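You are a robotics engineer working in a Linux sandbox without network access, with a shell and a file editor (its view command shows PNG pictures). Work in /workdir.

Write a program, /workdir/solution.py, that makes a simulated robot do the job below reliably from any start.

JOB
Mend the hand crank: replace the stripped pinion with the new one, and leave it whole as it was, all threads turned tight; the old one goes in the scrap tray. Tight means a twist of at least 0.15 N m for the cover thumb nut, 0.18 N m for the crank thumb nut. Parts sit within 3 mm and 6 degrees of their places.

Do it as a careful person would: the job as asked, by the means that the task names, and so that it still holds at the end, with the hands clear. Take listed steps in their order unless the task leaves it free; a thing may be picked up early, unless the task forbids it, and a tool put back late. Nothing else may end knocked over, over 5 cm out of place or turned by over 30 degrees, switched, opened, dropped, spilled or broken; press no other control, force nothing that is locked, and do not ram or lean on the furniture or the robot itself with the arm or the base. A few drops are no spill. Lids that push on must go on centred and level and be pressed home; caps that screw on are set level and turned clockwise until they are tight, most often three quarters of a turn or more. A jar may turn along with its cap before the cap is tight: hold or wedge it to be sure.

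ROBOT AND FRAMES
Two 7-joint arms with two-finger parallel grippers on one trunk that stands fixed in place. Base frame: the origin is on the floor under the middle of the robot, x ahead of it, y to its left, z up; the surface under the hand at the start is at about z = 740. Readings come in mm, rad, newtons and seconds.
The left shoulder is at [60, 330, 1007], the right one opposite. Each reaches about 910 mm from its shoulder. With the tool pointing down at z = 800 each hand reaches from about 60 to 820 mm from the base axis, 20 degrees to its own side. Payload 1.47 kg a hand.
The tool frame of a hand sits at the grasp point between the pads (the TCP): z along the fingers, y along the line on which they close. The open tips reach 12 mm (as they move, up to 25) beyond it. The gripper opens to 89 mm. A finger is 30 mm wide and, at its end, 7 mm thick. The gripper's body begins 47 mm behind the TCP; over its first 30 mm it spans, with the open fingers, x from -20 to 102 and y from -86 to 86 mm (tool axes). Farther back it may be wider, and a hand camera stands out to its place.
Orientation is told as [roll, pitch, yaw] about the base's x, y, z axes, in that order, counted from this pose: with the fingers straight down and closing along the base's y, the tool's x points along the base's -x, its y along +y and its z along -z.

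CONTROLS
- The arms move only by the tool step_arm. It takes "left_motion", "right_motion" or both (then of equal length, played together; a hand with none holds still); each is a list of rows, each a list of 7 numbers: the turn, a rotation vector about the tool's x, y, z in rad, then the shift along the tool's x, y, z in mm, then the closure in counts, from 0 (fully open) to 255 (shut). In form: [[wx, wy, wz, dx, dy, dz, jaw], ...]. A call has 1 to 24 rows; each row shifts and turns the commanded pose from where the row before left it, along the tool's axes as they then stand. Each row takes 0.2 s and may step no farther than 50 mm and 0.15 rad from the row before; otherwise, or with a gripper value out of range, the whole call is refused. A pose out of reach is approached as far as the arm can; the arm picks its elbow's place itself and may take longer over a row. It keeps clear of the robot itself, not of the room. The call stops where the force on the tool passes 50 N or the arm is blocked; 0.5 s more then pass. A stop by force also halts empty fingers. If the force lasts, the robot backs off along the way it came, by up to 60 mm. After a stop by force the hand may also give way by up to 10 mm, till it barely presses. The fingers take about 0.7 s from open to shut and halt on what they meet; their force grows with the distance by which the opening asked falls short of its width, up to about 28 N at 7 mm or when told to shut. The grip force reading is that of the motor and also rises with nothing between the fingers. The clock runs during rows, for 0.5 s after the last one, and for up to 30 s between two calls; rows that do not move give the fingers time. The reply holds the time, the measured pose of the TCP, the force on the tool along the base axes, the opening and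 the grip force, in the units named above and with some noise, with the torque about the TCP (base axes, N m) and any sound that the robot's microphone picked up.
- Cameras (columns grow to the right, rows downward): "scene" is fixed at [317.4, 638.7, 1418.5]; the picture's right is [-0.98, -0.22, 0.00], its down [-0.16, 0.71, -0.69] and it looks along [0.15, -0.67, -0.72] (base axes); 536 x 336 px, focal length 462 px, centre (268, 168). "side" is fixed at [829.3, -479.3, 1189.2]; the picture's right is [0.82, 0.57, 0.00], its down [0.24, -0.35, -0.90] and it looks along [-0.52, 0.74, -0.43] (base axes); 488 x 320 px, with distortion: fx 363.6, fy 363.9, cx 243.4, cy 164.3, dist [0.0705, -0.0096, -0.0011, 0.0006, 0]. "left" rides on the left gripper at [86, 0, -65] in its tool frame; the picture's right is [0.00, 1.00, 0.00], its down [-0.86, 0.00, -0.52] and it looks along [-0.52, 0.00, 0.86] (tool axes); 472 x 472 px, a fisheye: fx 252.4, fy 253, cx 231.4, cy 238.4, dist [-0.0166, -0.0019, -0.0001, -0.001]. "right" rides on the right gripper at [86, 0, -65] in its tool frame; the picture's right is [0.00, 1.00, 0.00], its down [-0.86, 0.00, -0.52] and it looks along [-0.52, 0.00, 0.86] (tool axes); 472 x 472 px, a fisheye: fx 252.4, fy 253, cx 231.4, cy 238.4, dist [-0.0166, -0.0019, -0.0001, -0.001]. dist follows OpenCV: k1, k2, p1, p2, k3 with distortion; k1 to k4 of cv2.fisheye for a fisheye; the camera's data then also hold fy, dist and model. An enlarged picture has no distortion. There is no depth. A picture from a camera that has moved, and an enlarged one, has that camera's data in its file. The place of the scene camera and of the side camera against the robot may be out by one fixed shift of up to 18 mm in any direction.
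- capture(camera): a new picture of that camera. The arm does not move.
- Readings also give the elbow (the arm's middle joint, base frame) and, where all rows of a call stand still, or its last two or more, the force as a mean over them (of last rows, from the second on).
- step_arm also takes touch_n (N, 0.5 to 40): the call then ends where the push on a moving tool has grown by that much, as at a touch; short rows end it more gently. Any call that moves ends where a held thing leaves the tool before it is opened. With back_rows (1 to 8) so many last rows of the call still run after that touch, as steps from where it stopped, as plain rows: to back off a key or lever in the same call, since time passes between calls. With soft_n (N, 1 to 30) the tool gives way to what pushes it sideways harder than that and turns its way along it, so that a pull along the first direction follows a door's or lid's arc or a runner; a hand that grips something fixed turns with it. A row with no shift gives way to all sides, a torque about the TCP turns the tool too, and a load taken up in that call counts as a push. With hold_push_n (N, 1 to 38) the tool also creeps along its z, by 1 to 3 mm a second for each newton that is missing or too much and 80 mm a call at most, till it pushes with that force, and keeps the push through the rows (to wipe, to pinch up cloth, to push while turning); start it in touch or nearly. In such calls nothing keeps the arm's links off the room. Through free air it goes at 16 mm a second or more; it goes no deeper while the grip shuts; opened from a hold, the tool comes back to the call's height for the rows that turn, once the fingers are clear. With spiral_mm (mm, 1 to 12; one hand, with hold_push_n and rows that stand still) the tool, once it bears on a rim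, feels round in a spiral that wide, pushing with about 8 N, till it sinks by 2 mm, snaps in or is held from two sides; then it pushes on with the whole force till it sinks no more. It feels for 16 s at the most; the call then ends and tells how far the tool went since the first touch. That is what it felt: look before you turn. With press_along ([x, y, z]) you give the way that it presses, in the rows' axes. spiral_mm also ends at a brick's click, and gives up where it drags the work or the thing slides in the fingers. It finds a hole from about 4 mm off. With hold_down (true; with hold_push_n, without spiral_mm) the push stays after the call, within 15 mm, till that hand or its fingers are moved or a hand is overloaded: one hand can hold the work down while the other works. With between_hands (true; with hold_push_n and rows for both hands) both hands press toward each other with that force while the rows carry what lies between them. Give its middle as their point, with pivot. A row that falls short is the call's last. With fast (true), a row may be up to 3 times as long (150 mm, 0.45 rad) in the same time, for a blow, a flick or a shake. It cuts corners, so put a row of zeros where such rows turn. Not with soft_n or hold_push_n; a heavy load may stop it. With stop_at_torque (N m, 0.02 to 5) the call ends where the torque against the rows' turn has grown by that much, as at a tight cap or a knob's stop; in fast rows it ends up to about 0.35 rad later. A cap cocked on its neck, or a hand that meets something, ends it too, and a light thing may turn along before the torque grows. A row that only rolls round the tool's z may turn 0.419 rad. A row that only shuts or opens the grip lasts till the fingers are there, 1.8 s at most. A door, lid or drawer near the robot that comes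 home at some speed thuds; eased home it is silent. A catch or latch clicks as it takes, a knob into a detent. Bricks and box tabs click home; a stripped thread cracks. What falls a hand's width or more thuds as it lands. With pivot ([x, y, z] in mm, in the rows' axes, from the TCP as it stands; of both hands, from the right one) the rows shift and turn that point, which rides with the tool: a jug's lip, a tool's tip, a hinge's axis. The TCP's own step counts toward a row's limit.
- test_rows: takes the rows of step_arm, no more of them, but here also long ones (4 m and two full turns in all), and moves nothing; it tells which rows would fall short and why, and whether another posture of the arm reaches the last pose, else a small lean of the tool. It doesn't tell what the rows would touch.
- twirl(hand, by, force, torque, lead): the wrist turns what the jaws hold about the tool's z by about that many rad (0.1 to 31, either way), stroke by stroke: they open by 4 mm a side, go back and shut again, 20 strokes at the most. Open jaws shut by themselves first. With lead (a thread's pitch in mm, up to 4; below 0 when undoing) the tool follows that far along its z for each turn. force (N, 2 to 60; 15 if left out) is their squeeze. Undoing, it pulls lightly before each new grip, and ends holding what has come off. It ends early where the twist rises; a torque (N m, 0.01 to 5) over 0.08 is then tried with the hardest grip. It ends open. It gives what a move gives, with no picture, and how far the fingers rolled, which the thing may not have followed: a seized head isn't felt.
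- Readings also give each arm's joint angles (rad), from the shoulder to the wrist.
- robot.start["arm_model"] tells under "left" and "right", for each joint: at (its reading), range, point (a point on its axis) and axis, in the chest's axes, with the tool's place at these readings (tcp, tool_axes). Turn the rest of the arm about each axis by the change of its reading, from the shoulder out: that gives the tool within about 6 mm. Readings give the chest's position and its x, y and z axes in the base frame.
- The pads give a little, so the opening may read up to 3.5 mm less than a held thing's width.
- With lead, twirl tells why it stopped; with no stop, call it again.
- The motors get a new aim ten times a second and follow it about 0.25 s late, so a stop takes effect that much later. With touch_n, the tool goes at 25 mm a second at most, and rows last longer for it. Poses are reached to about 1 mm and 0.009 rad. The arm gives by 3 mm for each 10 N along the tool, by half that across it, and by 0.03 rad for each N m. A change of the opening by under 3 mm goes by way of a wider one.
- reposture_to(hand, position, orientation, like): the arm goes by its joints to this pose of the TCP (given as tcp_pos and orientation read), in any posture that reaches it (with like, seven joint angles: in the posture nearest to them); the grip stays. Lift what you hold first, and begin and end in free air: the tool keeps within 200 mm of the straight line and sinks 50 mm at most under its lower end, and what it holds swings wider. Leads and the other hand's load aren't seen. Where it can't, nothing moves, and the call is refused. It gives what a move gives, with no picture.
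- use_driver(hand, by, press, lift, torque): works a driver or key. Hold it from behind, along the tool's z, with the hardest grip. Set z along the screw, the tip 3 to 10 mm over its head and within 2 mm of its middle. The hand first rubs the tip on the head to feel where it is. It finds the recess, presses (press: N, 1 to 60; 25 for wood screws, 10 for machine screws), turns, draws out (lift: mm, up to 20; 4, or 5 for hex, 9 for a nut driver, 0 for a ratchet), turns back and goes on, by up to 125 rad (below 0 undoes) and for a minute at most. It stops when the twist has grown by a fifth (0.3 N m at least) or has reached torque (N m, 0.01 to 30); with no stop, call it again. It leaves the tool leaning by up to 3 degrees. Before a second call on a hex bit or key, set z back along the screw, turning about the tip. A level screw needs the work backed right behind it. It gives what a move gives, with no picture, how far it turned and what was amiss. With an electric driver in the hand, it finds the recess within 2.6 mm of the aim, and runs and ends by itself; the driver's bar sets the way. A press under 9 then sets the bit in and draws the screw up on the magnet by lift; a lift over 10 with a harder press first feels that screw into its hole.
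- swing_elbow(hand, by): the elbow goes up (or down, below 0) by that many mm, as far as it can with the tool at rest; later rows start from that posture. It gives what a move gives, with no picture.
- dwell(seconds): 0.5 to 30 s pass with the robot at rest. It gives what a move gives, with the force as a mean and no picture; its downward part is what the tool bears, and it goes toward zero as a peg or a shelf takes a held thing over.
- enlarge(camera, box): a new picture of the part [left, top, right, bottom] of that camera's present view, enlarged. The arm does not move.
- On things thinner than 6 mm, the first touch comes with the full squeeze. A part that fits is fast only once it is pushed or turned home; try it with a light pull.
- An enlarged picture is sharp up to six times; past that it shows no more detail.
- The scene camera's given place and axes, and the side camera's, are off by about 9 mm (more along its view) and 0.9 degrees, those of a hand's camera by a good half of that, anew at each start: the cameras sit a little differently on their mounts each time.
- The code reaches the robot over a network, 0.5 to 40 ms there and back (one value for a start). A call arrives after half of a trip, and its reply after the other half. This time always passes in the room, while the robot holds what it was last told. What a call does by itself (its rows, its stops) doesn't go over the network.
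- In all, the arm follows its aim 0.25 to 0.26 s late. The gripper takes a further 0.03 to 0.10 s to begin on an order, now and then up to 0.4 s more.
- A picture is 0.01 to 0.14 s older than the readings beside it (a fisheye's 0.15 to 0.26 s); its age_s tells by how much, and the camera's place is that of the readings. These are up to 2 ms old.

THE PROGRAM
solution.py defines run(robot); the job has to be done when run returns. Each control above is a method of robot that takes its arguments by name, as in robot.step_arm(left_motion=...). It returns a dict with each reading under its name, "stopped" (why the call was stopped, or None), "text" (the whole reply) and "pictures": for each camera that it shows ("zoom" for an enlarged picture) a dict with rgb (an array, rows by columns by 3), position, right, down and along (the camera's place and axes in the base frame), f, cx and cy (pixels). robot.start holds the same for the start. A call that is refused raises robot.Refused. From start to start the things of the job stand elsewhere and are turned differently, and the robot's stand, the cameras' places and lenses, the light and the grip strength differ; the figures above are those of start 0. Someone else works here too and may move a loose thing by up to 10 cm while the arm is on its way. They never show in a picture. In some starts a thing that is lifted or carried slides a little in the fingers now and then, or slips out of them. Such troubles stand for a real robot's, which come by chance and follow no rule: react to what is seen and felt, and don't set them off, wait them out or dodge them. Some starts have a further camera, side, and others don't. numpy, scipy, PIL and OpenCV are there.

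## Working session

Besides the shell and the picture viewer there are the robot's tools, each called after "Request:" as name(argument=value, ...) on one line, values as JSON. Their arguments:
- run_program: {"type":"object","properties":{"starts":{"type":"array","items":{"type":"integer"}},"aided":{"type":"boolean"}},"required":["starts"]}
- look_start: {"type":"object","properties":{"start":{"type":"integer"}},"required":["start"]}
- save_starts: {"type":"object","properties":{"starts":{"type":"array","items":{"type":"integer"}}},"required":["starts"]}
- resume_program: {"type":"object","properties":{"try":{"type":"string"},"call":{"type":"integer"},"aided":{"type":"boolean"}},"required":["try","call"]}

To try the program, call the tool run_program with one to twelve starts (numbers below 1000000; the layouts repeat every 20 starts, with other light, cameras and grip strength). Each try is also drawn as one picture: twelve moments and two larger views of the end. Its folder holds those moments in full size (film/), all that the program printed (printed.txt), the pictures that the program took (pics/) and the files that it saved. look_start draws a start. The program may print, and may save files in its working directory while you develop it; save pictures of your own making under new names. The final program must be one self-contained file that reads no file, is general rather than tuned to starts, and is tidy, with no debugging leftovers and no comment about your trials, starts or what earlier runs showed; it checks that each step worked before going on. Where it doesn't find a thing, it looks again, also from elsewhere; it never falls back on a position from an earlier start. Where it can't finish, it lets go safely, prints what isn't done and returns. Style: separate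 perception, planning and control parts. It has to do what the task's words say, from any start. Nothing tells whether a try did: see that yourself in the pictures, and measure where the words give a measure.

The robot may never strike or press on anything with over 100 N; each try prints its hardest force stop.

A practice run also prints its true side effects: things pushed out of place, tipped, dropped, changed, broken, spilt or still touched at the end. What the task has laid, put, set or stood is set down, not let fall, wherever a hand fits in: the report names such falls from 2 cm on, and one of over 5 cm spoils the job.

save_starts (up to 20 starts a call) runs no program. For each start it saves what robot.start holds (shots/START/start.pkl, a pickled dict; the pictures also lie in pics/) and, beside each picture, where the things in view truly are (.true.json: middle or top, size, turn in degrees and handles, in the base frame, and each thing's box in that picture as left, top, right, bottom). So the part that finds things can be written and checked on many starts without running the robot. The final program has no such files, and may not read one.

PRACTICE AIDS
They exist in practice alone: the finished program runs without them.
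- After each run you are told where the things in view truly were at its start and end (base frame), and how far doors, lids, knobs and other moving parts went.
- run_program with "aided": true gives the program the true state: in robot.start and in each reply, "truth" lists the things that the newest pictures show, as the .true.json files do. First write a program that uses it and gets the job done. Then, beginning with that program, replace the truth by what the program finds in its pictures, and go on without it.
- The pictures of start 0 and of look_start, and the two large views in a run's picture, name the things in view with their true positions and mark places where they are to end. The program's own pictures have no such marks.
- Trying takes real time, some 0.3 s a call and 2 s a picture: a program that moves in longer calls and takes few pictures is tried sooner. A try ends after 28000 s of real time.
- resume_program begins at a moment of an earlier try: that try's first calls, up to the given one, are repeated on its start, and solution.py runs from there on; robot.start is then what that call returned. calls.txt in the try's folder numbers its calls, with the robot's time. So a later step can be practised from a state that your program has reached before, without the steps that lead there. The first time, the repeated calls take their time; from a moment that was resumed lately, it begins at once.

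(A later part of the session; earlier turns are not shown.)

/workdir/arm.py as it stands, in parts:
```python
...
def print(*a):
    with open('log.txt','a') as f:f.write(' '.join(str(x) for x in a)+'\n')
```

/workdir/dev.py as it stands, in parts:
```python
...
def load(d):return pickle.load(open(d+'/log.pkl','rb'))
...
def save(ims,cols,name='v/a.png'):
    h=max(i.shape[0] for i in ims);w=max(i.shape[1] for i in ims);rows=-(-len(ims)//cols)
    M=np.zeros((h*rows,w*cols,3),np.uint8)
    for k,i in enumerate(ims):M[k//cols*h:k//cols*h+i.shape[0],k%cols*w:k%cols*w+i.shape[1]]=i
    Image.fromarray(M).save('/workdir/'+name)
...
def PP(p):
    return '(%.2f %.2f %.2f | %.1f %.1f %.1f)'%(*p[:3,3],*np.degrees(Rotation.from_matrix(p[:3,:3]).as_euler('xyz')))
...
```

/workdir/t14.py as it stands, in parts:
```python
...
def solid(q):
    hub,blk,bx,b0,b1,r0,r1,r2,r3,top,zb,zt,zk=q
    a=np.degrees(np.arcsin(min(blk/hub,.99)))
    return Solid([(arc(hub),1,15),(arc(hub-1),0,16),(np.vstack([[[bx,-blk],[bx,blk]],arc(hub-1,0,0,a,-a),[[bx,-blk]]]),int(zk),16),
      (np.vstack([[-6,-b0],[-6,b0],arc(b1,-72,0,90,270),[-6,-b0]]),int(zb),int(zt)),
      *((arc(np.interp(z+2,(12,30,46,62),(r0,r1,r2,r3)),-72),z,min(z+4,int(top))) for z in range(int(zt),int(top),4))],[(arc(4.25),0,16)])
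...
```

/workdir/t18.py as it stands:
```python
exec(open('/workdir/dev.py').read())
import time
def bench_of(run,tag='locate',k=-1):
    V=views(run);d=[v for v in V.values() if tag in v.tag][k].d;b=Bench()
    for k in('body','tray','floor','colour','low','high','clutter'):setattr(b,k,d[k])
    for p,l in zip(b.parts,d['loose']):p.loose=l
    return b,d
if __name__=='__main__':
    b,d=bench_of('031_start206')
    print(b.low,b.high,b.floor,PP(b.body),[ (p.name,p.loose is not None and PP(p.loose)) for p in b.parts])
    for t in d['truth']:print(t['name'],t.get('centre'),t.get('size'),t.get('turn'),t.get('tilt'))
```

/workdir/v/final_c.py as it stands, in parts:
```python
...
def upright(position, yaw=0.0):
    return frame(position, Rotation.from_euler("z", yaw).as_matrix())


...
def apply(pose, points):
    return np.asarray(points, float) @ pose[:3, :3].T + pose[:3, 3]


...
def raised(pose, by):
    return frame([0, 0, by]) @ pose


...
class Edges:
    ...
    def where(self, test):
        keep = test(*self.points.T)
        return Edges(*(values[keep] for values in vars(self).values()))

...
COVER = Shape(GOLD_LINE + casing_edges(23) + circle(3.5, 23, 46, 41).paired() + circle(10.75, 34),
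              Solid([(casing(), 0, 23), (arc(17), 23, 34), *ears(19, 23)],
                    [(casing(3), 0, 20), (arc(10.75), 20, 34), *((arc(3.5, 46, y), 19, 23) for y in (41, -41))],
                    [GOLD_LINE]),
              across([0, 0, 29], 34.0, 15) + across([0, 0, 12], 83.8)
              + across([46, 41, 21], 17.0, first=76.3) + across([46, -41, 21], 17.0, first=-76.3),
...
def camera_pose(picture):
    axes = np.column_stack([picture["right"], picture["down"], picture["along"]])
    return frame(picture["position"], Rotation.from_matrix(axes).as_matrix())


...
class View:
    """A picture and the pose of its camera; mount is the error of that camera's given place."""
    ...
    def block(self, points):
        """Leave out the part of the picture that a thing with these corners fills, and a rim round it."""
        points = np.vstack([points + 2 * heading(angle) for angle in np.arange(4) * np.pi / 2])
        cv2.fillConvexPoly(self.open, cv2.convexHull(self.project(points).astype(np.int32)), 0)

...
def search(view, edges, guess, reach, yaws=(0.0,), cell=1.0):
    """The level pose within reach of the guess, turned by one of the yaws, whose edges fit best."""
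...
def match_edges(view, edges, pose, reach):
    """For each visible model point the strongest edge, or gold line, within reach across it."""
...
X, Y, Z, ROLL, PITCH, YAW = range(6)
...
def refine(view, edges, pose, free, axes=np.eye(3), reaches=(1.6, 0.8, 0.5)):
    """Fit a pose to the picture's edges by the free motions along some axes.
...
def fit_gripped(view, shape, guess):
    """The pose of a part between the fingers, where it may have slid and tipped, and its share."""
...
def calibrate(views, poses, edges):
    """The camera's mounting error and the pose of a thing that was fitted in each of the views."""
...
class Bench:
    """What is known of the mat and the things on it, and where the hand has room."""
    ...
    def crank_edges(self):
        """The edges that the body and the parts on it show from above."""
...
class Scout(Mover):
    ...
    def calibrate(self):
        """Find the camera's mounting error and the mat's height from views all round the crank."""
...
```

Request:
run_program(starts=[140,141,142,143,144,145,146,147,148,149])

```text
start 140: the program ran to its end; ended at 987 s after 761 calls; force stops 0; side effects: none; picture: runs/043_start140/film.png
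truly, at the start (base frame, mm): hand crank body middle [464.0, 231.0, 796.0], turned -64.0 degrees; new pinion middle [500.0, 78.0, 760.0], turned 137.0 degrees; gear cover middle [469.0, 221.0, 793.0], turned -64.0 degrees; crank arm middle [453.0, 254.0, 843.0], turned -64.0 degrees; cover thumb nut middle [447.0, 172.0, 806.0], turned -64.0 degrees; cover thumb nut middle [521.0, 208.0, 806.0], turned -64.0 degrees; crank thumb nut middle [464.0, 232.0, 835.0], turned -64.0 degrees; scrap top [500.0, -89.0, 756.0], turned 104.0 degrees; scrap tray middle [500.0, -89.0, 763.0], turned 104.0 degrees; hand crank board middle [425.0, 90.0, 755.0], turned -90.0 degrees; hand crank leaflet middle [725.0, 82.0, 873.0], turned -96.0 degrees
truly, at the end (base frame, mm): hand crank body middle [463.0, 231.0, 796.0], turned -64.0 degrees; large gear middle [462.0, 232.0, 795.0], turned -65.0 degrees; new pinion middle [483.0, 189.0, 786.0], turned 136.0 degrees; gear cover middle [468.0, 221.0, 793.0], turned -64.0 degrees; crank arm middle [452.0, 254.0, 843.0], turned -65.0 degrees; cover thumb nut middle [445.0, 173.0, 806.0], turned 109.0 degrees; cover thumb nut middle [519.0, 208.0, 806.0], turned 135.0 degrees; crank thumb nut middle [462.0, 232.0, 835.0], turned -171.0 degrees; stripped pinion middle [499.0, -88.0, 764.0], turned 14.0 degrees; scrap top [499.0, -89.0, 756.0], turned 104.0 degrees; hand crank board middle [424.0, 90.0, 755.0], turned -90.0 degrees; folded blue shorts middle [370.0, -622.0, 763.0], turned -90.0 degrees; folded blue shorts middle [356.0, -631.0, 747.0], turned -91.0 degrees; hand crank leaflet middle [725.0, 82.0, 873.0], turned -96.0 degrees; scrap tray middle [499.0, -89.0, 763.0], turned 104.0 degrees; blue shorts middle [596.0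, -445.0, 771.0]

start 141: the program ran to its end; ended at 1148 s after 875 calls; force stops 0; side effects: none; picture: runs/043_start141/film.png
truly, at the start (base frame, mm): hand crank body middle [344.0, 102.0, 796.0], turned -74.0 degrees; new pinion middle [527.0, 5.0, 760.0], turned -40.0 degrees; gear cover middle [348.0, 91.0, 793.0], turned -74.0 degrees; crank arm middle [337.0, 127.0, 843.0], turned -74.0 degrees; cover thumb nut middle [317.0, 47.0, 806.0], turned -74.0 degrees; cover thumb nut middle [396.0, 70.0, 806.0], turned -74.0 degrees; crank thumb nut middle [344.0, 103.0, 835.0], turned -74.0 degrees; scrap top [370.0, -106.0, 756.0], turned -86.0 degrees; scrap tray middle [370.0, -106.0, 763.0], turned -86.0 degrees; hand crank board middle [425.0, 90.0, 755.0], turned -90.0 degrees; hand crank leaflet middle [727.0, 93.0, 873.0], turned -98.0 degrees
truly, at the end (base frame, mm): hand crank body middle [345.0, 105.0, 796.0], turned -75.0 degrees; large gear middle [345.0, 106.0, 795.0], turned -75.0 degrees; new pinion middle [357.0, 59.0, 786.0], turned -35.0 degrees; gear cover middle [348.0, 94.0, 793.0], turned -75.0 degrees; crank arm middle [339.0, 130.0, 843.0], turned -76.0 degrees; cover thumb nut middle [317.0, 50.0, 806.0], turned 84.0 degrees; cover thumb nut middle [396.0, 72.0, 806.0], turned 125.0 degrees; crank thumb nut middle [345.0, 106.0, 835.0], turned 129.0 degrees; stripped pinion middle [371.0, -104.0, 764.0], turned 4.0 degrees; scrap top [370.0, -105.0, 756.0], turned -86.0 degrees; hand crank board middle [425.0, 91.0, 755.0], turned -90.0 degrees; scrap tray middle [370.0, -105.0, 763.0], turned -86.0 degrees; folded blue shorts middle [370.0, -622.0, 763.0], turned -90.0 degrees; folded blue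 shorts middle [356.0, -630.0, 747.0], turned -91.0 degrees; hand crank leaflet middle [727.0, 93.0, 873.0], turned -98.0 degrees; blue shorts middle [596.0, -445.0, 771.0]

start 142: the program ran to its end; ended at 999 s after 776 calls; force stops 0; side effects: none; picture: runs/043_start142/film.png
truly, at the start (base frame, mm): hand crank body middle [497.0, 214.0, 796.0], turned -115.0 degrees; new pinion middle [385.0, 64.0, 760.0], turned 17.0 degrees; gear cover middle [493.0, 204.0, 793.0], turned -114.0 degrees; crank arm middle [508.0, 238.0, 843.0], turned -115.0 degrees; cover thumb nut middle [441.0, 190.0, 806.0], turned -115.0 degrees; cover thumb nut middle [516.0, 156.0, 806.0], turned -115.0 degrees; crank thumb nut middle [498.0, 215.0, 835.0], turned -115.0 degrees; scrap top [482.0, -96.0, 756.0], turned 99.0 degrees; scrap tray middle [482.0, -96.0, 763.0], turned 99.0 degrees; hand crank board middle [425.0, 90.0, 755.0], turned -90.0 degrees; hand crank leaflet middle [734.0, 101.0, 873.0], turned -92.0 degrees
truly, at the end (base frame, mm): hand crank body middle [496.0, 214.0, 796.0], turned -115.0 degrees; large gear middle [497.0, 215.0, 795.0], turned -115.0 degrees; new pinion middle [477.0, 171.0, 786.0], turned 25.0 degrees; gear cover middle [492.0, 203.0, 793.0], turned -115.0 degrees; crank arm middle [508.0, 237.0, 843.0], turned -117.0 degrees; cover thumb nut middle [440.0, 190.0, 806.0], turned 98.0 degrees; cover thumb nut middle [514.0, 156.0, 806.0], turned 38.0 degrees; crank thumb nut middle [497.0, 215.0, 835.0], turned 71.0 degrees; stripped pinion middle [482.0, -95.0, 764.0], turned -171.0 degrees; scrap top [482.0, -96.0, 756.0], turned 99.0 degrees; hand crank board middle [425.0, 90.0, 755.0], turned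 -90.0 degrees; hand crank leaflet middle [734.0, 101.0, 873.0], turned -92.0 degrees; folded blue shorts middle [370.0, -622.0, 763.0], turned -90.0 degrees; folded blue shorts middle [356.0, -631.0, 747.0], turned -91.0 degrees; scrap tray middle [482.0, -96.0, 763.0], turned 99.0 degrees; blue shorts middle [596.0, -445.0, 771.0]

start 143: the program ran to its end; ended at 995 s after 774 calls; force stops 0; side effects: none; picture: runs/043_start143/film.png
truly, at the start (base frame, mm): hand crank body middle [490.0, 309.0, 796.0], turned -115.0 degrees; new pinion middle [419.0, 3.0, 760.0], turned -56.0 degrees; gear cover middle [485.0, 299.0, 793.0], turned -115.0 degrees; crank arm middle [501.0, 333.0, 843.0], turned -115.0 degrees; cover thumb nut middle [434.0, 286.0, 806.0], turned -115.0 degrees; cover thumb nut middle [508.0, 251.0, 806.0], turned -115.0 degrees; crank thumb nut middle [490.0, 310.0, 835.0], turned -115.0 degrees; scrap top [314.0, -38.0, 756.0], turned -165.0 degrees; scrap tray middle [314.0, -38.0, 763.0], turned -165.0 degrees; hand crank board middle [425.0, 190.0, 755.0], turned -90.0 degrees; hand crank leaflet middle [721.0, 217.0, 873.0], turned -87.0 degrees
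truly, at the end (base frame, mm): hand crank body middle [488.0, 308.0, 796.0], turned -115.0 degrees; large gear middle [488.0, 309.0, 795.0], turned -115.0 degrees; new pinion middle [468.0, 265.0, 786.0], turned -55.0 degrees; gear cover middle [483.0, 298.0, 793.0], turned -115.0 degrees; crank arm middle [499.0, 332.0, 843.0], turned -115.0 degrees; cover thumb nut middle [432.0, 285.0, 806.0], turned 80.0 degrees; cover thumb nut middle [506.0, 250.0, 806.0], turned 45.0 degrees; crank thumb nut middle [489.0, 309.0, 835.0], turned 86.0 degrees; stripped pinion middle [313.0, -38.0, 764.0], turned -76.0 degrees; scrap top [314.0, -38.0, 756.0], turned -165.0 degrees; hand crank board middle [425.0, 190.0, 755.0], turned -90.0 degrees; hand crank leaflet middle [721.0, 217.0, 873.0], turned -87.0 degrees; folded blue shorts middle [370.0, -522.0, 763.0], turned -90.0 degrees; folded blue shorts middle [356.0, -531.0, 747.0], turned -91.0 degrees; red t-shirt middle [615.0, 725.0, 776.0]; cream mending basket middle [610.0, 724.0, 770.0], turned -90.0 degrees

start 144: the program ran to its end; ended at 1188 s after 897 calls; force stops 0; side effects: none; picture: runs/043_start144/film.png
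truly, at the start (base frame, mm): hand crank body middle [642.0, 98.0, 796.0], turned -76.0 degrees; new pinion middle [657.0, -46.0, 760.0], turned 118.0 degrees; gear cover middle [645.0, 87.0, 793.0], turned -76.0 degrees; crank arm middle [636.0, 123.0, 843.0], turned -76.0 degrees; cover thumb nut middle [613.0, 44.0, 806.0], turned -76.0 degrees; cover thumb nut middle [693.0, 64.0, 806.0], turned -76.0 degrees; crank thumb nut middle [642.0, 99.0, 835.0], turned -76.0 degrees; scrap top [469.0, -93.0, 756.0], turned 180.0 degrees; scrap tray middle [469.0, -93.0, 763.0], turned 180.0 degrees; hand crank board middle [575.0, 140.0, 755.0], turned -90.0 degrees
truly, at the end (base frame, mm): hand crank body middle [643.0, 98.0, 796.0], turned -76.0 degrees; large gear middle [643.0, 99.0, 795.0], turned -76.0 degrees; new pinion middle [654.0, 53.0, 786.0], turned 164.0 degrees; gear cover middle [646.0, 87.0, 793.0], turned -76.0 degrees; crank arm middle [637.0, 123.0, 843.0], turned -78.0 degrees; cover thumb nut middle [614.0, 44.0, 806.0], turned 63.0 degrees; cover thumb nut middle [694.0, 64.0, 806.0], turned -99.0 degrees; crank thumb nut middle [643.0, 99.0, 835.0], turned 124.0 degrees; stripped pinion middle [468.0, -92.0, 764.0], turned -90.0 degrees; scrap top [469.0, -93.0, 756.0], turned 180.0 degrees; hand crank board middle [575.0, 140.0, 755.0], turned -90.0 degrees; hand crank leaflet middle [859.0, 126.0, 873.0], turned -94.0 degrees; scrap tray middle [469.0, -93.0, 763.0], turned 180.0 degrees; folded blue shorts middle [520.0, -572.0, 763.0], turned -90.0 degrees; folded blue shorts middle [506.0, -580.0, 747.0], turned -91.0 degrees

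start 145: the program ran to its end; ended at 941 s after 728 calls; force stops 0; side effects: none; picture: runs/043_start145/film.png
truly, at the start (base frame, mm): hand crank body middle [541.0, 148.0, 796.0], turned -122.0 degrees; new pinion middle [421.0, -69.0, 760.0], turned 14.0 degrees; gear cover middle [535.0, 139.0, 793.0], turned -122.0 degrees; crank arm middle [554.0, 171.0, 843.0], turned -122.0 degrees; cover thumb nut middle [482.0, 132.0, 806.0], turned -122.0 degrees; cover thumb nut middle [551.0, 89.0, 806.0], turned -122.0 degrees; crank thumb nut middle [541.0, 149.0, 835.0], turned -122.0 degrees; scrap top [365.0, 70.0, 756.0], turned 148.0 degrees; hand crank board middle [475.0, 140.0, 755.0], turned -90.0 degrees; scrap tray middle [365.0, 70.0, 763.0], turned 148.0 degrees; hand crank leaflet middle [767.0, 193.0, 873.0], turned -93.0 degrees; red t-shirt middle [665.0, 675.0, 776.0]; cream mending basket middle [660.0, 674.0, 770.0], turned -90.0 degrees
truly, at the end (base frame, mm): hand crank body middle [541.0, 149.0, 796.0], turned -123.0 degrees; large gear middle [541.0, 150.0, 795.0], turned -123.0 degrees; new pinion middle [515.0, 109.0, 786.0], turned 17.0 degrees; gear cover middle [535.0, 138.0, 793.0], turned -123.0 degrees; crank arm middle [555.0, 170.0, 843.0], turned -124.0 degrees; cover thumb nut middle [482.0, 133.0, 806.0], turned 88.0 degrees; cover thumb nut middle [551.0, 89.0, 806.0], turned 77.0 degrees; crank thumb nut middle [541.0, 150.0, 835.0], turned 78.0 degrees; stripped pinion middle [364.0, 70.0, 764.0], turned -122.0 degrees; scrap top [365.0, 70.0, 756.0], turned 148.0 degrees; hand crank board middle [475.0, 140.0, 755.0], turned -90.0 degrees; hand crank leaflet middle [767.0, 193.0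, 873.0], turned -93.0 degrees; scrap tray middle [365.0, 70.0, 763.0], turned 148.0 degrees; folded blue shorts middle [420.0, -572.0, 763.0], turned -90.0 degrees; folded blue shorts middle [406.0, -581.0, 747.0], turned -91.0 degrees

start 146: the program ran to its end; ended at 964 s after 736 calls; force stops 0; side effects: none; picture: runs/043_start146/film.png
truly, at the start (base frame, mm): hand crank body middle [531.0, 192.0, 796.0], turned -122.0 degrees; new pinion middle [367.0, -40.0, 760.0], turned 161.0 degrees; gear cover middle [525.0, 182.0, 793.0], turned -122.0 degrees; crank arm middle [544.0, 214.0, 843.0], turned -122.0 degrees; cover thumb nut middle [472.0, 176.0, 806.0], turned -122.0 degrees; cover thumb nut middle [541.0, 132.0, 806.0], turned -122.0 degrees; crank thumb nut middle [531.0, 193.0, 835.0], turned -122.0 degrees; scrap top [497.0, -83.0, 756.0], turned 138.0 degrees; hand crank board middle [475.0, 140.0, 755.0], turned -90.0 degrees; scrap tray middle [497.0, -83.0, 763.0], turned 138.0 degrees; hand crank leaflet middle [781.0, 135.0, 873.0], turned -94.0 degrees
truly, at the end (base frame, mm): hand crank body middle [529.0, 193.0, 796.0], turned -123.0 degrees; large gear middle [530.0, 194.0, 795.0], turned -123.0 degrees; new pinion middle [504.0, 153.0, 786.0], turned 157.0 degrees; gear cover middle [524.0, 183.0, 793.0], turned -122.0 degrees; crank arm middle [544.0, 214.0, 843.0], turned -124.0 degrees; cover thumb nut middle [470.0, 177.0, 806.0], turned 85.0 degrees; cover thumb nut middle [540.0, 133.0, 806.0], turned 76.0 degrees; crank thumb nut middle [530.0, 194.0, 835.0], turned 82.0 degrees; stripped pinion middle [496.0, -82.0, 764.0], turned -132.0 degrees; scrap top [497.0, -83.0, 756.0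], turned 138.0 degrees; hand crank board middle [475.0, 140.0, 755.0], turned -90.0 degrees; hand crank leaflet middle [781.0, 135.0, 873.0], turned -94.0 degrees; folded blue shorts middle [420.0, -572.0, 763.0], turned -90.0 degrees; folded blue shorts middle [406.0, -580.0, 747.0], turned -91.0 degrees; scrap tray middle [497.0, -83.0, 763.0], turned 138.0 degrees

start 147: the program ran to its end; ended at 960 s after 726 calls; force stops 0; side effects: none; picture: runs/043_start147/film.png
truly, at the start (base frame, mm): hand crank body middle [631.0, 141.0, 796.0], turned -96.0 degrees; new pinion middle [696.0, 261.0, 760.0], turned -60.0 degrees; gear cover middle [630.0, 130.0, 793.0], turned -96.0 degrees; crank arm middle [633.0, 167.0, 843.0], turned -96.0 degrees; cover thumb nut middle [585.0, 100.0, 806.0], turned -96.0 degrees; cover thumb nut middle [667.0, 92.0, 806.0], turned -96.0 degrees; crank thumb nut middle [631.0, 142.0, 835.0], turned -96.0 degrees; scrap top [505.0, -50.0, 756.0], turned -90.0 degrees; scrap tray middle [505.0, -50.0, 763.0], turned -90.0 degrees; hand crank board middle [575.0, 240.0, 755.0], turned -90.0 degrees; blue shorts middle [746.0, -295.0, 771.0]
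truly, at the end (base frame, mm): hand crank body middle [631.0, 140.0, 796.0], turned -95.0 degrees; large gear middle [631.0, 141.0, 795.0], turned -96.0 degrees; new pinion middle [627.0, 93.0, 786.0], turned -16.0 degrees; gear cover middle [631.0, 128.0, 793.0], turned -95.0 degrees; crank arm middle [634.0, 166.0, 843.0], turned -97.0 degrees; cover thumb nut middle [586.0, 99.0, 806.0], turned 91.0 degrees; cover thumb nut middle [668.0, 91.0, 806.0], turned 99.0 degrees; crank thumb nut middle [631.0, 141.0, 835.0], turned 108.0 degrees; stripped pinion middle [507.0, -50.0, 764.0], turned -180.0 degrees; scrap top [505.0, -50.0, 756.0], turned -90.0 degrees; hand crank board middle [575.0, 240.0, 755.0], turned -90.0 degrees; hand crank leaflet middle [878.0, 228.0, 873.0], turned -79.0 degrees; scrap tray middle [505.0, -50.0, 763.0], turned -90.0 degrees; folded blue shorts middle [520.0, -472.0, 763.0], turned -90.0 degrees; folded blue shorts middle [506.0, -481.0, 747.0], turned -91.0 degrees

start 148: the program ran to its end; ended at 928 s after 726 calls; force stops 0; side effects: none; picture: runs/043_start148/film.png
truly, at the start (base frame, mm): hand crank body middle [450.0, 217.0, 796.0], turned -87.0 degrees; new pinion middle [463.0, -4.0, 760.0], turned 178.0 degrees; gear cover middle [451.0, 206.0, 793.0], turned -87.0 degrees; crank arm middle [449.0, 243.0, 843.0], turned -87.0 degrees; cover thumb nut middle [412.0, 170.0, 806.0], turned -87.0 degrees; cover thumb nut middle [494.0, 174.0, 806.0], turned -87.0 degrees; crank thumb nut middle [450.0, 218.0, 835.0], turned -87.0 degrees; scrap top [392.0, -100.0, 756.0], turned -90.0 degrees; scrap tray middle [392.0, -100.0, 763.0], turned -90.0 degrees; hand crank board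 middle [462.0, 190.0, 755.0], turned -90.0 degrees; hand crank leaflet middle [731.0, 201.0, 873.0], turned -90.0 degrees; red t-shirt middle [665.0, 726.0, 776.0]; cream mending basket middle [660.0, 724.0, 770.0], turned -90.0 degrees
truly, at the end (base frame, mm): hand crank body middle [450.0, 216.0, 796.0], turned -87.0 degrees; large gear middle [450.0, 217.0, 795.0], turned -87.0 degrees; new pinion middle [452.0, 169.0, 786.0], turned 173.0 degrees; gear cover middle [451.0, 204.0, 793.0], turned -87.0 degrees; crank arm middle [449.0, 242.0, 843.0], turned -88.0 degrees; cover thumb nut middle [412.0, 169.0, 806.0], turned 65.0 degrees; cover thumb nut middle [493.0, 173.0, 806.0], turned 173.0 degrees; crank thumb nut middle [450.0, 217.0, 835.0], turned 116.0 degrees; stripped pinion middle [392.0, -101.0, 764.0], turned 0.0 degrees; scrap top [392.0, -100.0, 756.0], turned -90.0 degrees; hand crank board middle [462.0, 190.0, 755.0], turned -90.0 degrees; hand crank leaflet middle [731.0, 201.0, 873.0], turned -90.0 degrees; folded blue shorts middle [420.0, -522.0, 763.0], turned -90.0 degrees; folded blue shorts middle [406.0, -530.0, 747.0], turned -91.0 degrees; scrap tray middle [392.0, -100.0, 763.0], turned -90.0 degrees

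start 149: the program ran to its end; ended at 958 s after 744 calls; force stops 0; side effects: none; picture: runs/043_start149/film.png
truly, at the start (base frame, mm): hand crank body middle [490.0, 313.0, 796.0], turned -121.0 degrees; new pinion middle [622.0, 276.0, 760.0], turned 21.0 degrees; gear cover middle [484.0, 303.0, 793.0], turned -121.0 degrees; crank arm middle [504.0, 335.0, 843.0], turned -121.0 degrees; cover thumb nut middle [432.0, 295.0, 806.0], turned -121.0 degrees; cover thumb nut middle [502.0, 253.0, 806.0], turned -121.0 degrees; crank thumb nut middle [491.0, 314.0, 835.0], turned -121.0 degrees; scrap top [608.0, 28.0, 756.0], turned 113.0 degrees; scrap tray middle [608.0, 28.0, 763.0], turned 113.0 degrees; hand crank board middle [525.0, 190.0, 755.0], turned -90.0 degrees; hand crank leaflet middle [810.0, 201.0, 873.0], turned -91.0 degrees; red t-shirt middle [715.0, 725.0, 776.0]; cream mending basket middle [710.0, 724.0, 770.0], turned -90.0 degrees
truly, at the end (base frame, mm): hand crank body middle [490.0, 312.0, 796.0], turned -121.0 degrees; large gear middle [490.0, 313.0, 795.0], turned -122.0 degrees; new pinion middle [465.0, 272.0, 786.0], turned 19.0 degrees; gear cover middle [484.0, 302.0, 793.0], turned -121.0 degrees; crank arm middle [504.0, 334.0, 843.0], turned -123.0 degrees; cover thumb nut middle [431.0, 295.0, 806.0], turned 43.0 degrees; cover thumb nut middle [501.0, 252.0, 806.0], turned 45.0 degrees; crank thumb nut middle [490.0, 313.0, 835.0], turned 84.0 degrees; stripped pinion middle [608.0, 28.0, 764.0], turned -157.0 degrees; scrap top [608.0, 28.0, 756.0], turned 113.0 degrees; hand crank board middle [525.0, 190.0, 755.0], turned -90.0 degrees; folded blue shorts middle [470.0, -522.0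, 763.0], turned -90.0 degrees; folded blue shorts middle [456.0, -531.0, 747.0], turned -91.0 degrees; hand crank leaflet middle [810.0, 201.0, 873.0], turned -91.0 degrees; scrap tray middle [608.0, 28.0, 763.0], turned 113.0 degrees
```

```bash
cd /workdir; for r in runs/043_*; do echo "$r printed=$(wc -c < $r/printed.txt) captures=$(grep -c capture $r/calls.txt): $(grep capture $r/calls.txt | awk '{printf "%s ",$1}')"; done; sed -n 1,3p runs/043_start141/calls.txt | cut -c1-300; ls runs/043_start141 runs/043_start141/pics | head -20; cat mont.py
```

```text
runs/043_start140 printed=0 captures=6: 5 8 11 14 326 353 
runs/043_start141 printed=0 captures=6: 5 8 11 14 324 350 
runs/043_start142 printed=0 captures=8: 5 8 11 14 328 355 444 447 
runs/043_start143 printed=0 captures=8: 5 8 11 14 329 356 382 385 
runs/043_start144 printed=0 captures=14: 5 8 11 14 224 227 345 372 397 401 621 624 662 665 
runs/043_start145 printed=0 captures=6: 5 8 11 14 329 355 
runs/043_start146 printed=0 captures=6: 5 8 11 14 330 357 
runs/043_start147 printed=0 captures=6: 5 8 11 14 336 363 
runs/043_start148 printed=0 captures=6: 5 8 11 14 328 355 
runs/043_start149 printed=0 captures=6: 5 8 11 14 330 357 
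1 3.5 s step_arm
2 7.0 s reposture_to
3 7.7 s step_arm
runs/043_start141:
calls.txt
film
film.png
pics
printed.txt
solution.py

runs/043_start141/pics:
000_left.json
000_left.png
000_right.json
000_right.png
000_scene.json
000_scene.png
000_side.json
000_side.png
006_left.json
006_left.png
010_left.json
import sys
from PIL import Image
def mont(files,out,cols=3,scale=1.0):
    ims=[Image.open(f).convert('RGB') for f in files]
    ims=[i.resize((int(i.width*scale),int(i.height*scale)),Image.LANCZOS) for i in ims]
    w=max(i.width for i in ims);h=max(i.height for i in ims)
    rows=(len(ims)+cols-1)//cols
    M=Image.new('RGB',(w*cols,h*rows))
    for k,i in enumerate(ims):M.paste(i,((k%cols)*w,(k//cols)*h))
    M.save(out)
if __name__=='__main__':
    mont(sys.argv[4:],sys.argv[1],int(sys.argv[2]),float(sys.argv[3]))
```

View /workdir/runs/043_start144/film.png

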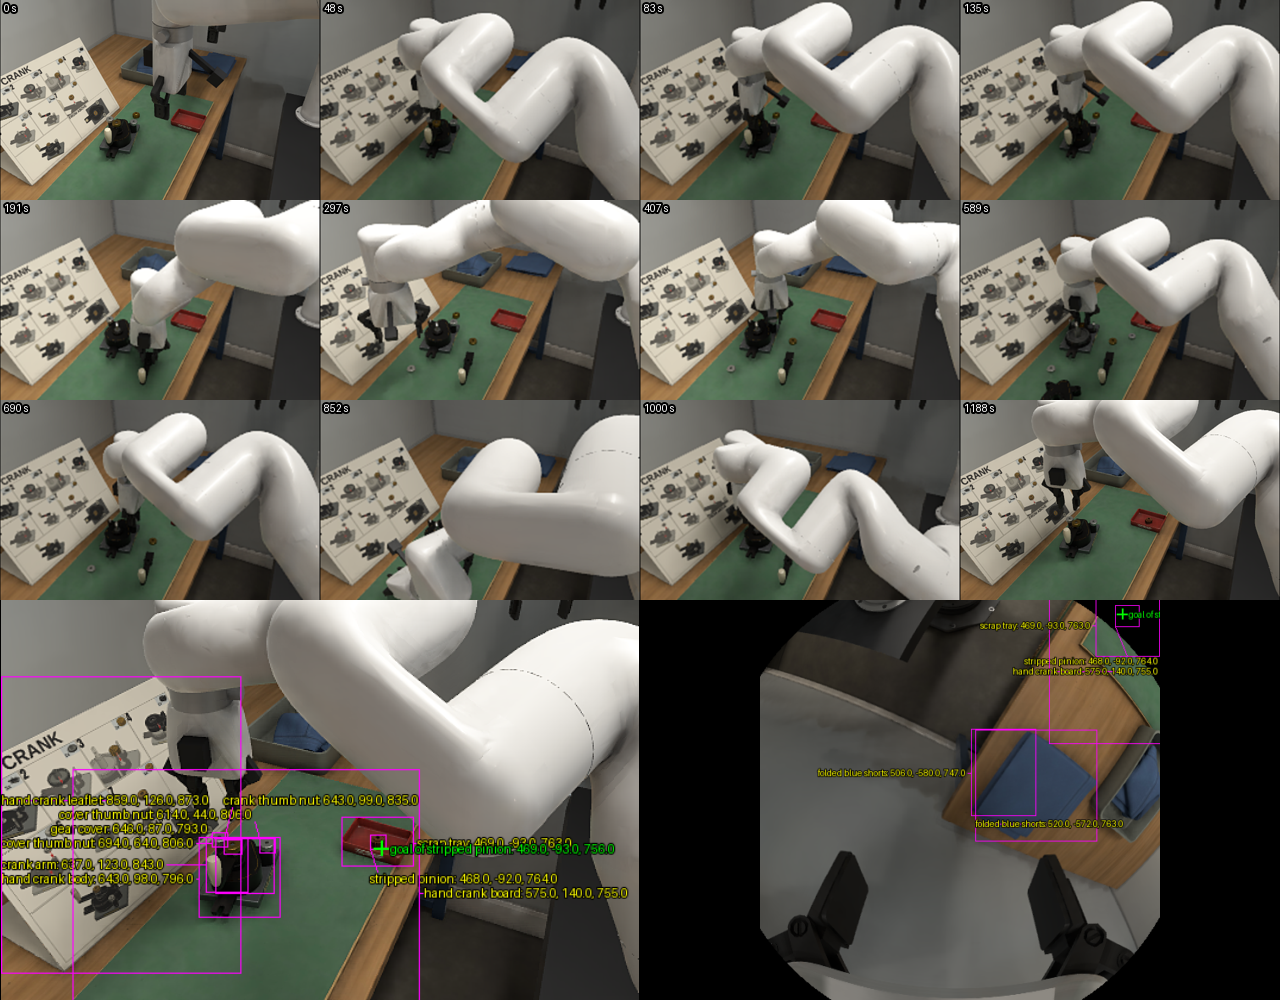

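```bash
cd /workdir && python3 - <<'E'
import glob,os
def seq(r,a,b):
    L=[l.split() for l in open(f'runs/{r}/calls.txt')]
    out=[]
    for l in L[a:b]:
        k={'step_arm':'.','enlarge':'E','capture':'C','dwell':'','reposture_to':'R'}[l[3]]
        if int(l[0])%25==0:out.append(f'[{l[0]}:{float(l[1]):.0f}]')
        out.append(k+(' '.join(l[4:]) if len(l)>4 else ''))
    print(r,''.join(out))
seq('043_start141',400,900);seq('043_start145',400,900)
for r,c in (('142',444),('143',382),('144',224),('144',397),('144',621),('144',662)):seq('043_start'+r,c-22,c+3)
print(sorted(os.listdir('runs/043_start144/pics'))[8:40:2],len(os.listdir('runs/043_start144/pics')))
E
```

```text
043_start141 ...EE..................[425:550].........EE.............[450:583]........................[475:616]EE.......................[500:645].....................E..[525:687].E...E.E.....E.....E[550:714]E......E...E..E.....E[575:748]....EE........E.....E.[600:780]....E.....E.....E.....[625:819]E......E.....E........[650:850]........E..E.....E....[675:875]EE........E.....E.....[700:910]E.....E.....E......E.[725:948].....E.....E..........[750:984]E..E.....E....EE......[775:1009]....E...E..E.....E...[800:1042].EE........E.....E....[825:1079].E.....E.....E.....E.[850:1112].....E.....E.........E[875:1148].
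043_start145 ...EE......E....E..E[425:540].....E....EE..E.......[450:565]...E.....E.....E.....[475:600]E.....E.....E......E..[500:640]...E.........E..E.....[525:664]E....EE........E.....[550:693]E.....E.....E.....E...[575:734]...E......E.....E.....[600:769]....E..E.....E....EE.[625:797].....E....E..E.....E.[650:831]...EE........E.....E..[675:866]...E.....E.....E.....[700:901]E......E.....E.........[725:939].E.
043_start142 .[425:546]E.....E...E.....C.C
043_start143 .E.....E....[375:482]......C.C
043_start144 .....E...........R.C[225:308].C
043_start144 ..E.....E.........C..[400:531]
043_start144 [600:786]..E.....E.........C.C
043_start144 .......E[650:854]...E......C.C
['006_left.json', '010_left.json', '013_left.json', '017_left.json', '022_zoom.json', '026_zoom.json', '030_zoom.json', '034_zoom.json', '037_zoom.json', '041_zoom.json', '058_zoom.json', '066_zoom.json', '067_zoom.json', '076_zoom.json', '085_zoom.json', '093_zoom.json'] 308
```

```bash
cd /workdir && cat > pm.py <<'E'
import sys,glob,os
from PIL import Image,ImageDraw
def files(run,a,b):return [f for f in sorted(glob.glob(f'/workdir/runs/{run}/pics/*.png')) if a<=int(os.path.basename(f).split('_')[0])<=b]
def sheet(fs,out,cols,size):
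    rows=(len(fs)+cols-1)//cols;M=Image.new('RGB',(cols*size,rows*size))
    for k,f in enumerate(fs):
        i=Image.open(f).convert('RGB');i.thumbnail((size,size));ImageDraw.Draw(i).text((2,2),f.split('/')[-3][-3:]+' '+os.path.basename(f)[:-4],fill='yellow');M.paste(i,(k%cols*size,k//cols*size))
    M.save(out)
if __name__=='__main__':
    fs=[]
    for s in sys.argv[4:]:
        r,a,b=s.split(':');fs+=files(r,int(a),int(b))
    sheet(fs,sys.argv[1],int(sys.argv[2]),int(sys.argv[3]));print(len(fs))
E
python3 pm.py pics/a141.png 4 330 043_start141:375:572
```

```text
20
```

View /workdir/pics/a141.png

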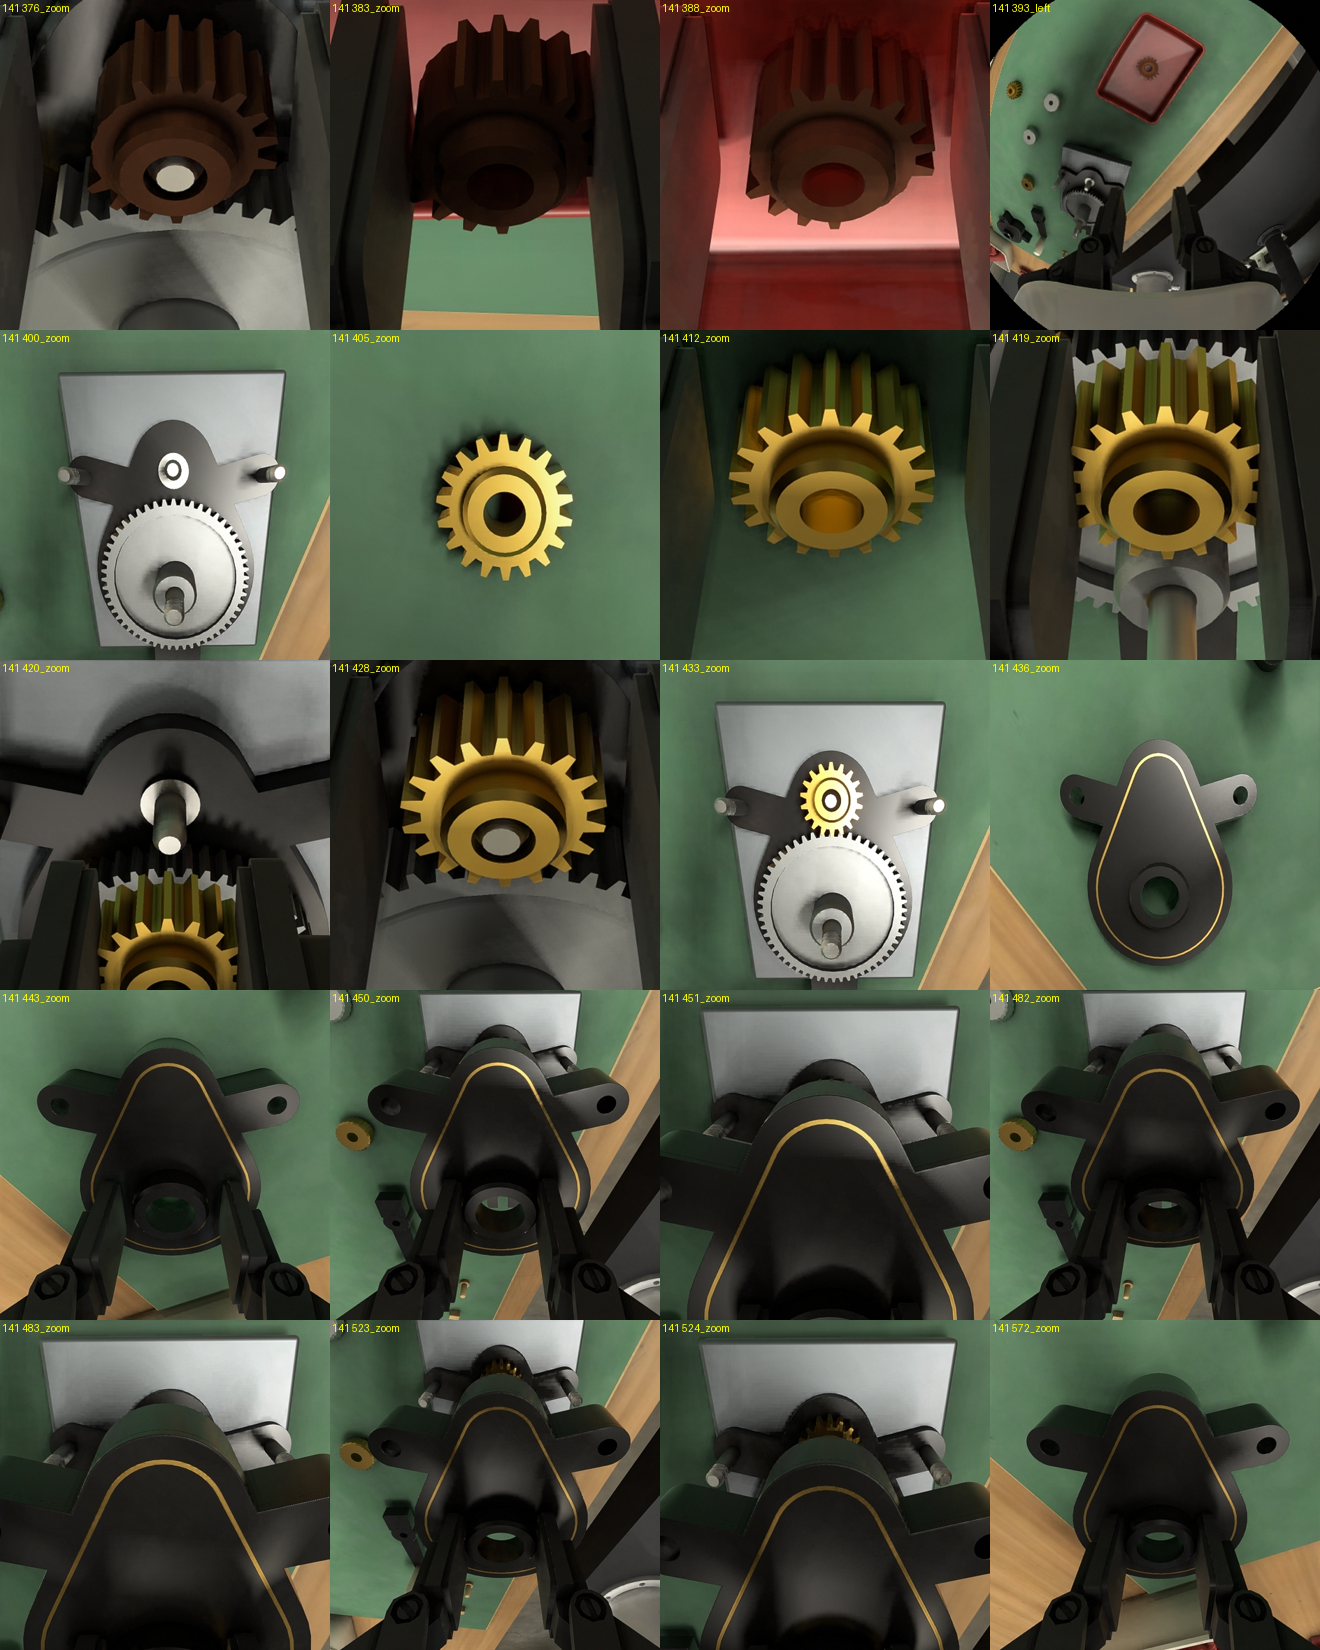

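```bash
cd /workdir && for r in 142 143 144; do ls runs/043_start$r/pics | grep left.png | tr '\n' ' '; echo; done; python3 - <<'E'
import sys;sys.path.insert(0,'/workdir')
from pm import *
fs=[]
for r in ('142','143','144'):
    F=files('043_start'+r,20,9999)
    for i,f in enumerate(F[:-1]):
        if 'left' in f and 'left' in F[i+1]:fs+=F[i-2:i+3]
sheet(fs,'/workdir/pics/b14x.png',5,270)
E
```

```text
000_left.png 006_left.png 010_left.png 013_left.png 017_left.png 369_left.png 398_left.png 490_left.png 494_left.png 
000_left.png 006_left.png 010_left.png 013_left.png 017_left.png 370_left.png 399_left.png 426_left.png 429_left.png 
000_left.png 006_left.png 010_left.png 013_left.png 017_left.png 260_left.png 263_left.png 389_left.png 417_left.png 443_left.png 448_left.png 676_left.png 679_left.png 718_left.png 721_left.png 
```

View /workdir/pics/b14x.png

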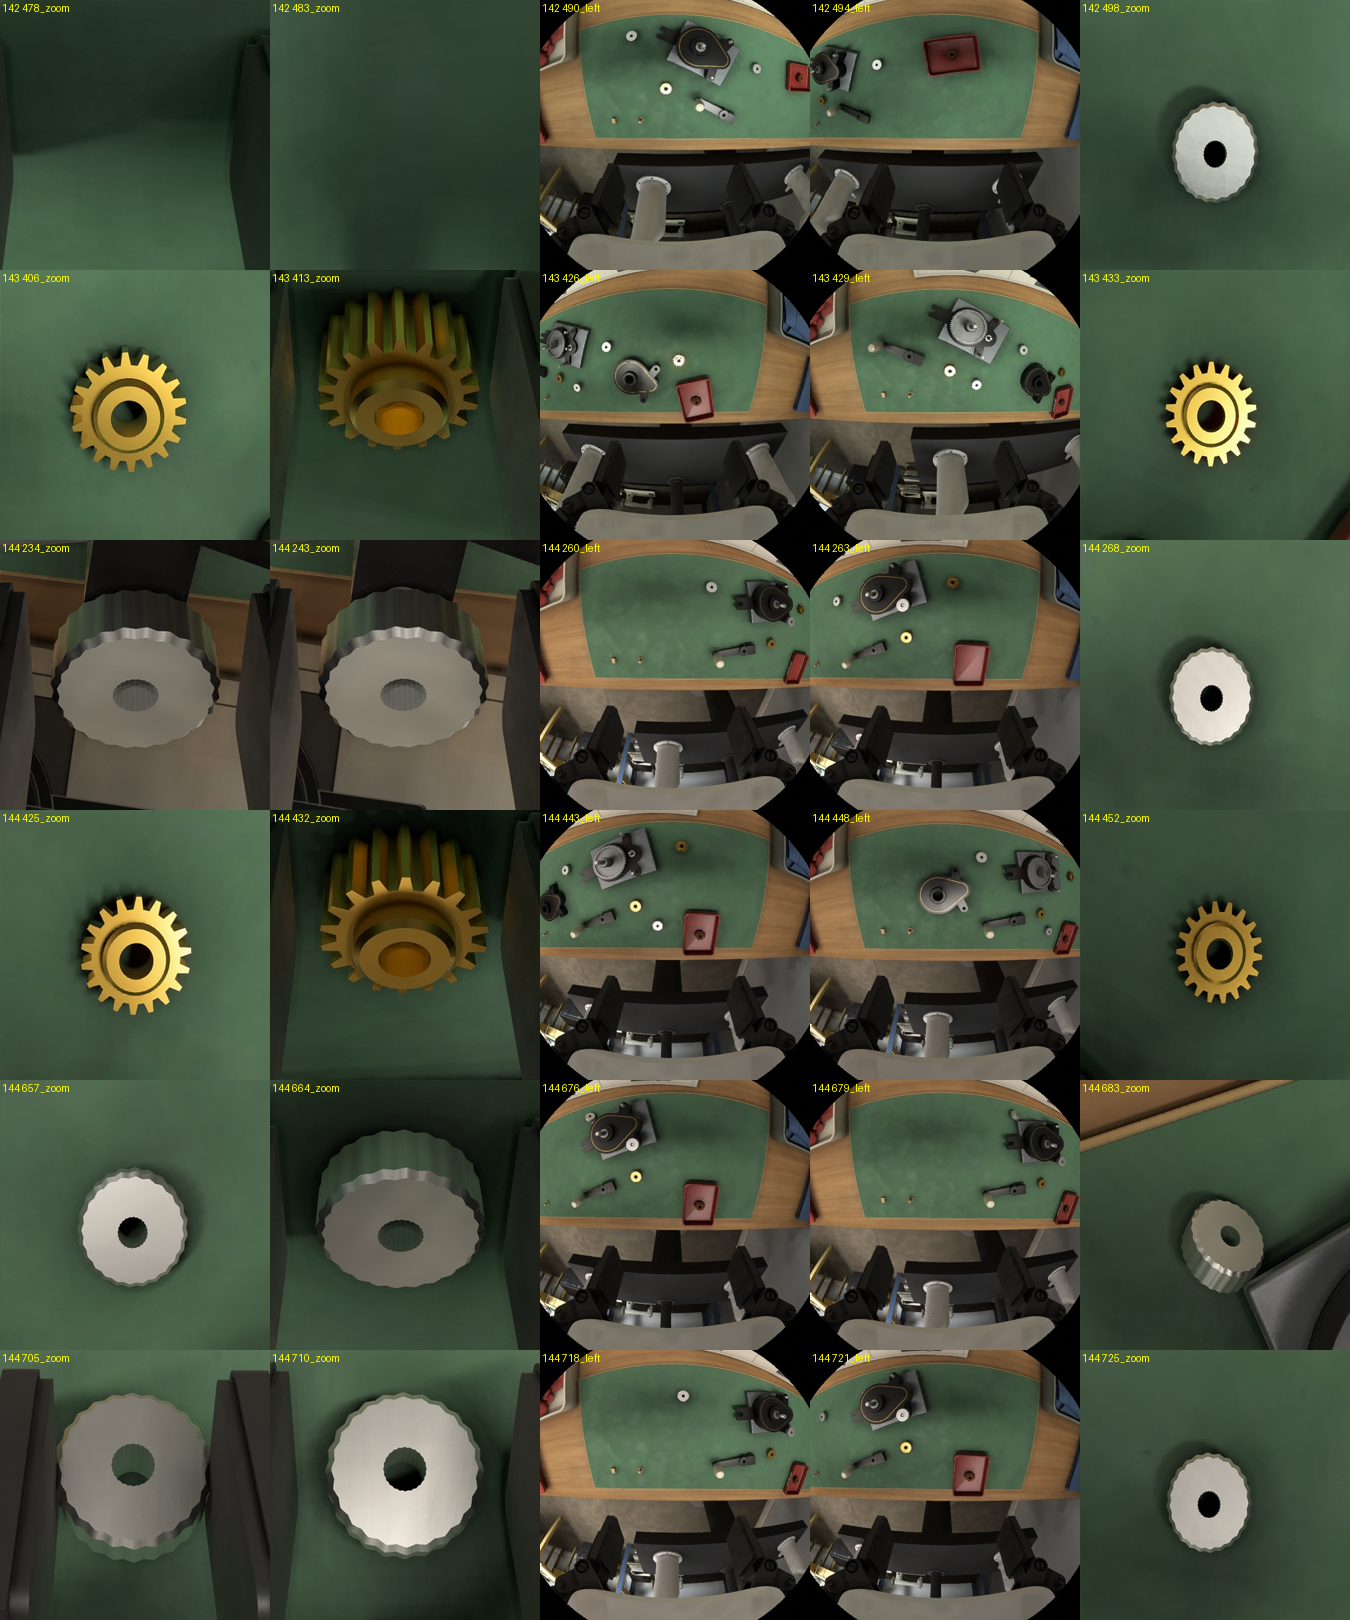

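```bash
cd /workdir && cat runs/043_start141/pics/450_zoom.json; echo; cat > t30.py <<'E'
from t18 import *
import json,sys
from PIL import Image
from pm import files
run='043_start141'
def pic(f):
    d=json.load(open(f[:-4]+'.json'));d['rgb']=np.array(Image.open(f).convert('RGB'));return d
c=pickle.load(open('runs/042_start264/ck1.pkl','rb'));place=c['eye']['place']
def V(n,mount,opening):
    p=pic(files(run,n,n)[0]);return View(p,mount,camera_pose(p)@np.linalg.inv(place),opening)
b=Bench();b.body=upright([344,103,752],np.radians(-74));edges=b.crank_edges();vs=[];ps=[]
ns=[int(os.path.basename(f)[:3]) for f in files(run,20,60)];print(ns)
for n in ns[1:6]:
    view=V(n,np.eye(4),88)
    pose = max((search(view, edges, raised(b.body, dz), 18, np.radians([-4, -2, 0, 2, 4])) for dz in (-8, 0, 8)), key=itemgetter(1))[0]
    pose = refine(view, edges, pose, (X, Y, Z, YAW), reaches=(2.0, 1.2))[0];pose,sh=refine(view,edges,pose,range(6));vs.append(view);ps.append(pose)
mount,body,sh=calibrate(vs,ps,edges);print(PP(mount),PP(body),sh)
hold=np.linalg.inv(COVER.grip)
for n,o in ((443,45),(450,33),(482,33),(523,33),(572,33))+tuple((int(os.path.basename(f)[:3]),33) for f in files(run,573,620)):
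    v=V(n,mount,o);pose,sh=fit_gripped(v,COVER,v.hand@hold);p6,s6=refine(v,COVER.edges,pose,range(6))
    if sh>.5:print(n,'hand',PP(v.hand),'hold',PP(np.linalg.inv(v.hand)@pose),'%.2f'%sh,'pose',PP(pose),'\n      6dof hold',PP(np.linalg.inv(v.hand)@p6),'%.2f'%s6)
for p in b.parts[:6]:p.loose=np.eye(4)
b.new_pinion.loose=None
b.body,s=refine(V(433,mount,33),b.crank_edges(),search(V(433,mount,33),b.crank_edges(),body,14,np.radians(np.arange(-9,10,1.5)))[0],(X,Y,YAW));print(PP(b.body),s)
for n in (451,483,524):
    seat=b.cover.seat;edges = b.crank_edges().where(lambda x, y, z: np.hypot(x - seat[0, 3], y) < 35 + 50 * (seat[0, 3] < 9))
    v=V(n-1,mount,33);pose,sh=fit_gripped(v,COVER,v.hand@hold);v=V(n,mount,33);v.block(apply(pose,COVER.solid.skin))
    p,s=refine(v, edges, b.body, (X, Y), reaches=(1.2, 0.8, 0.5));m=match_edges(v,edges,p,.5);print(n,PP(p),s,m and (len(m.points),m.sought))
E
python3 t30.py
```

```text
{"position": [368.2, 23.0, 946.7], "right": [-0.9617, -0.2741, 0.0006], "down": [-0.2347, 0.8243, 0.5152], "along": [-0.1417, 0.4954, -0.857], "f": 369.4, "cx": 251.2, "cy": 227.1, "age_s": 0.196}Traceback (most recent call last):
  File "/workdir/t30.py", line 12, in <module>
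    ns=[int(os.path.basename(f)[:3]) for f in files(run,20,60)];print(ns)
            ^^
NameError: name 'os' is not defined. Did you mean: 'vs'? Or did you forget to import 'os'?
```

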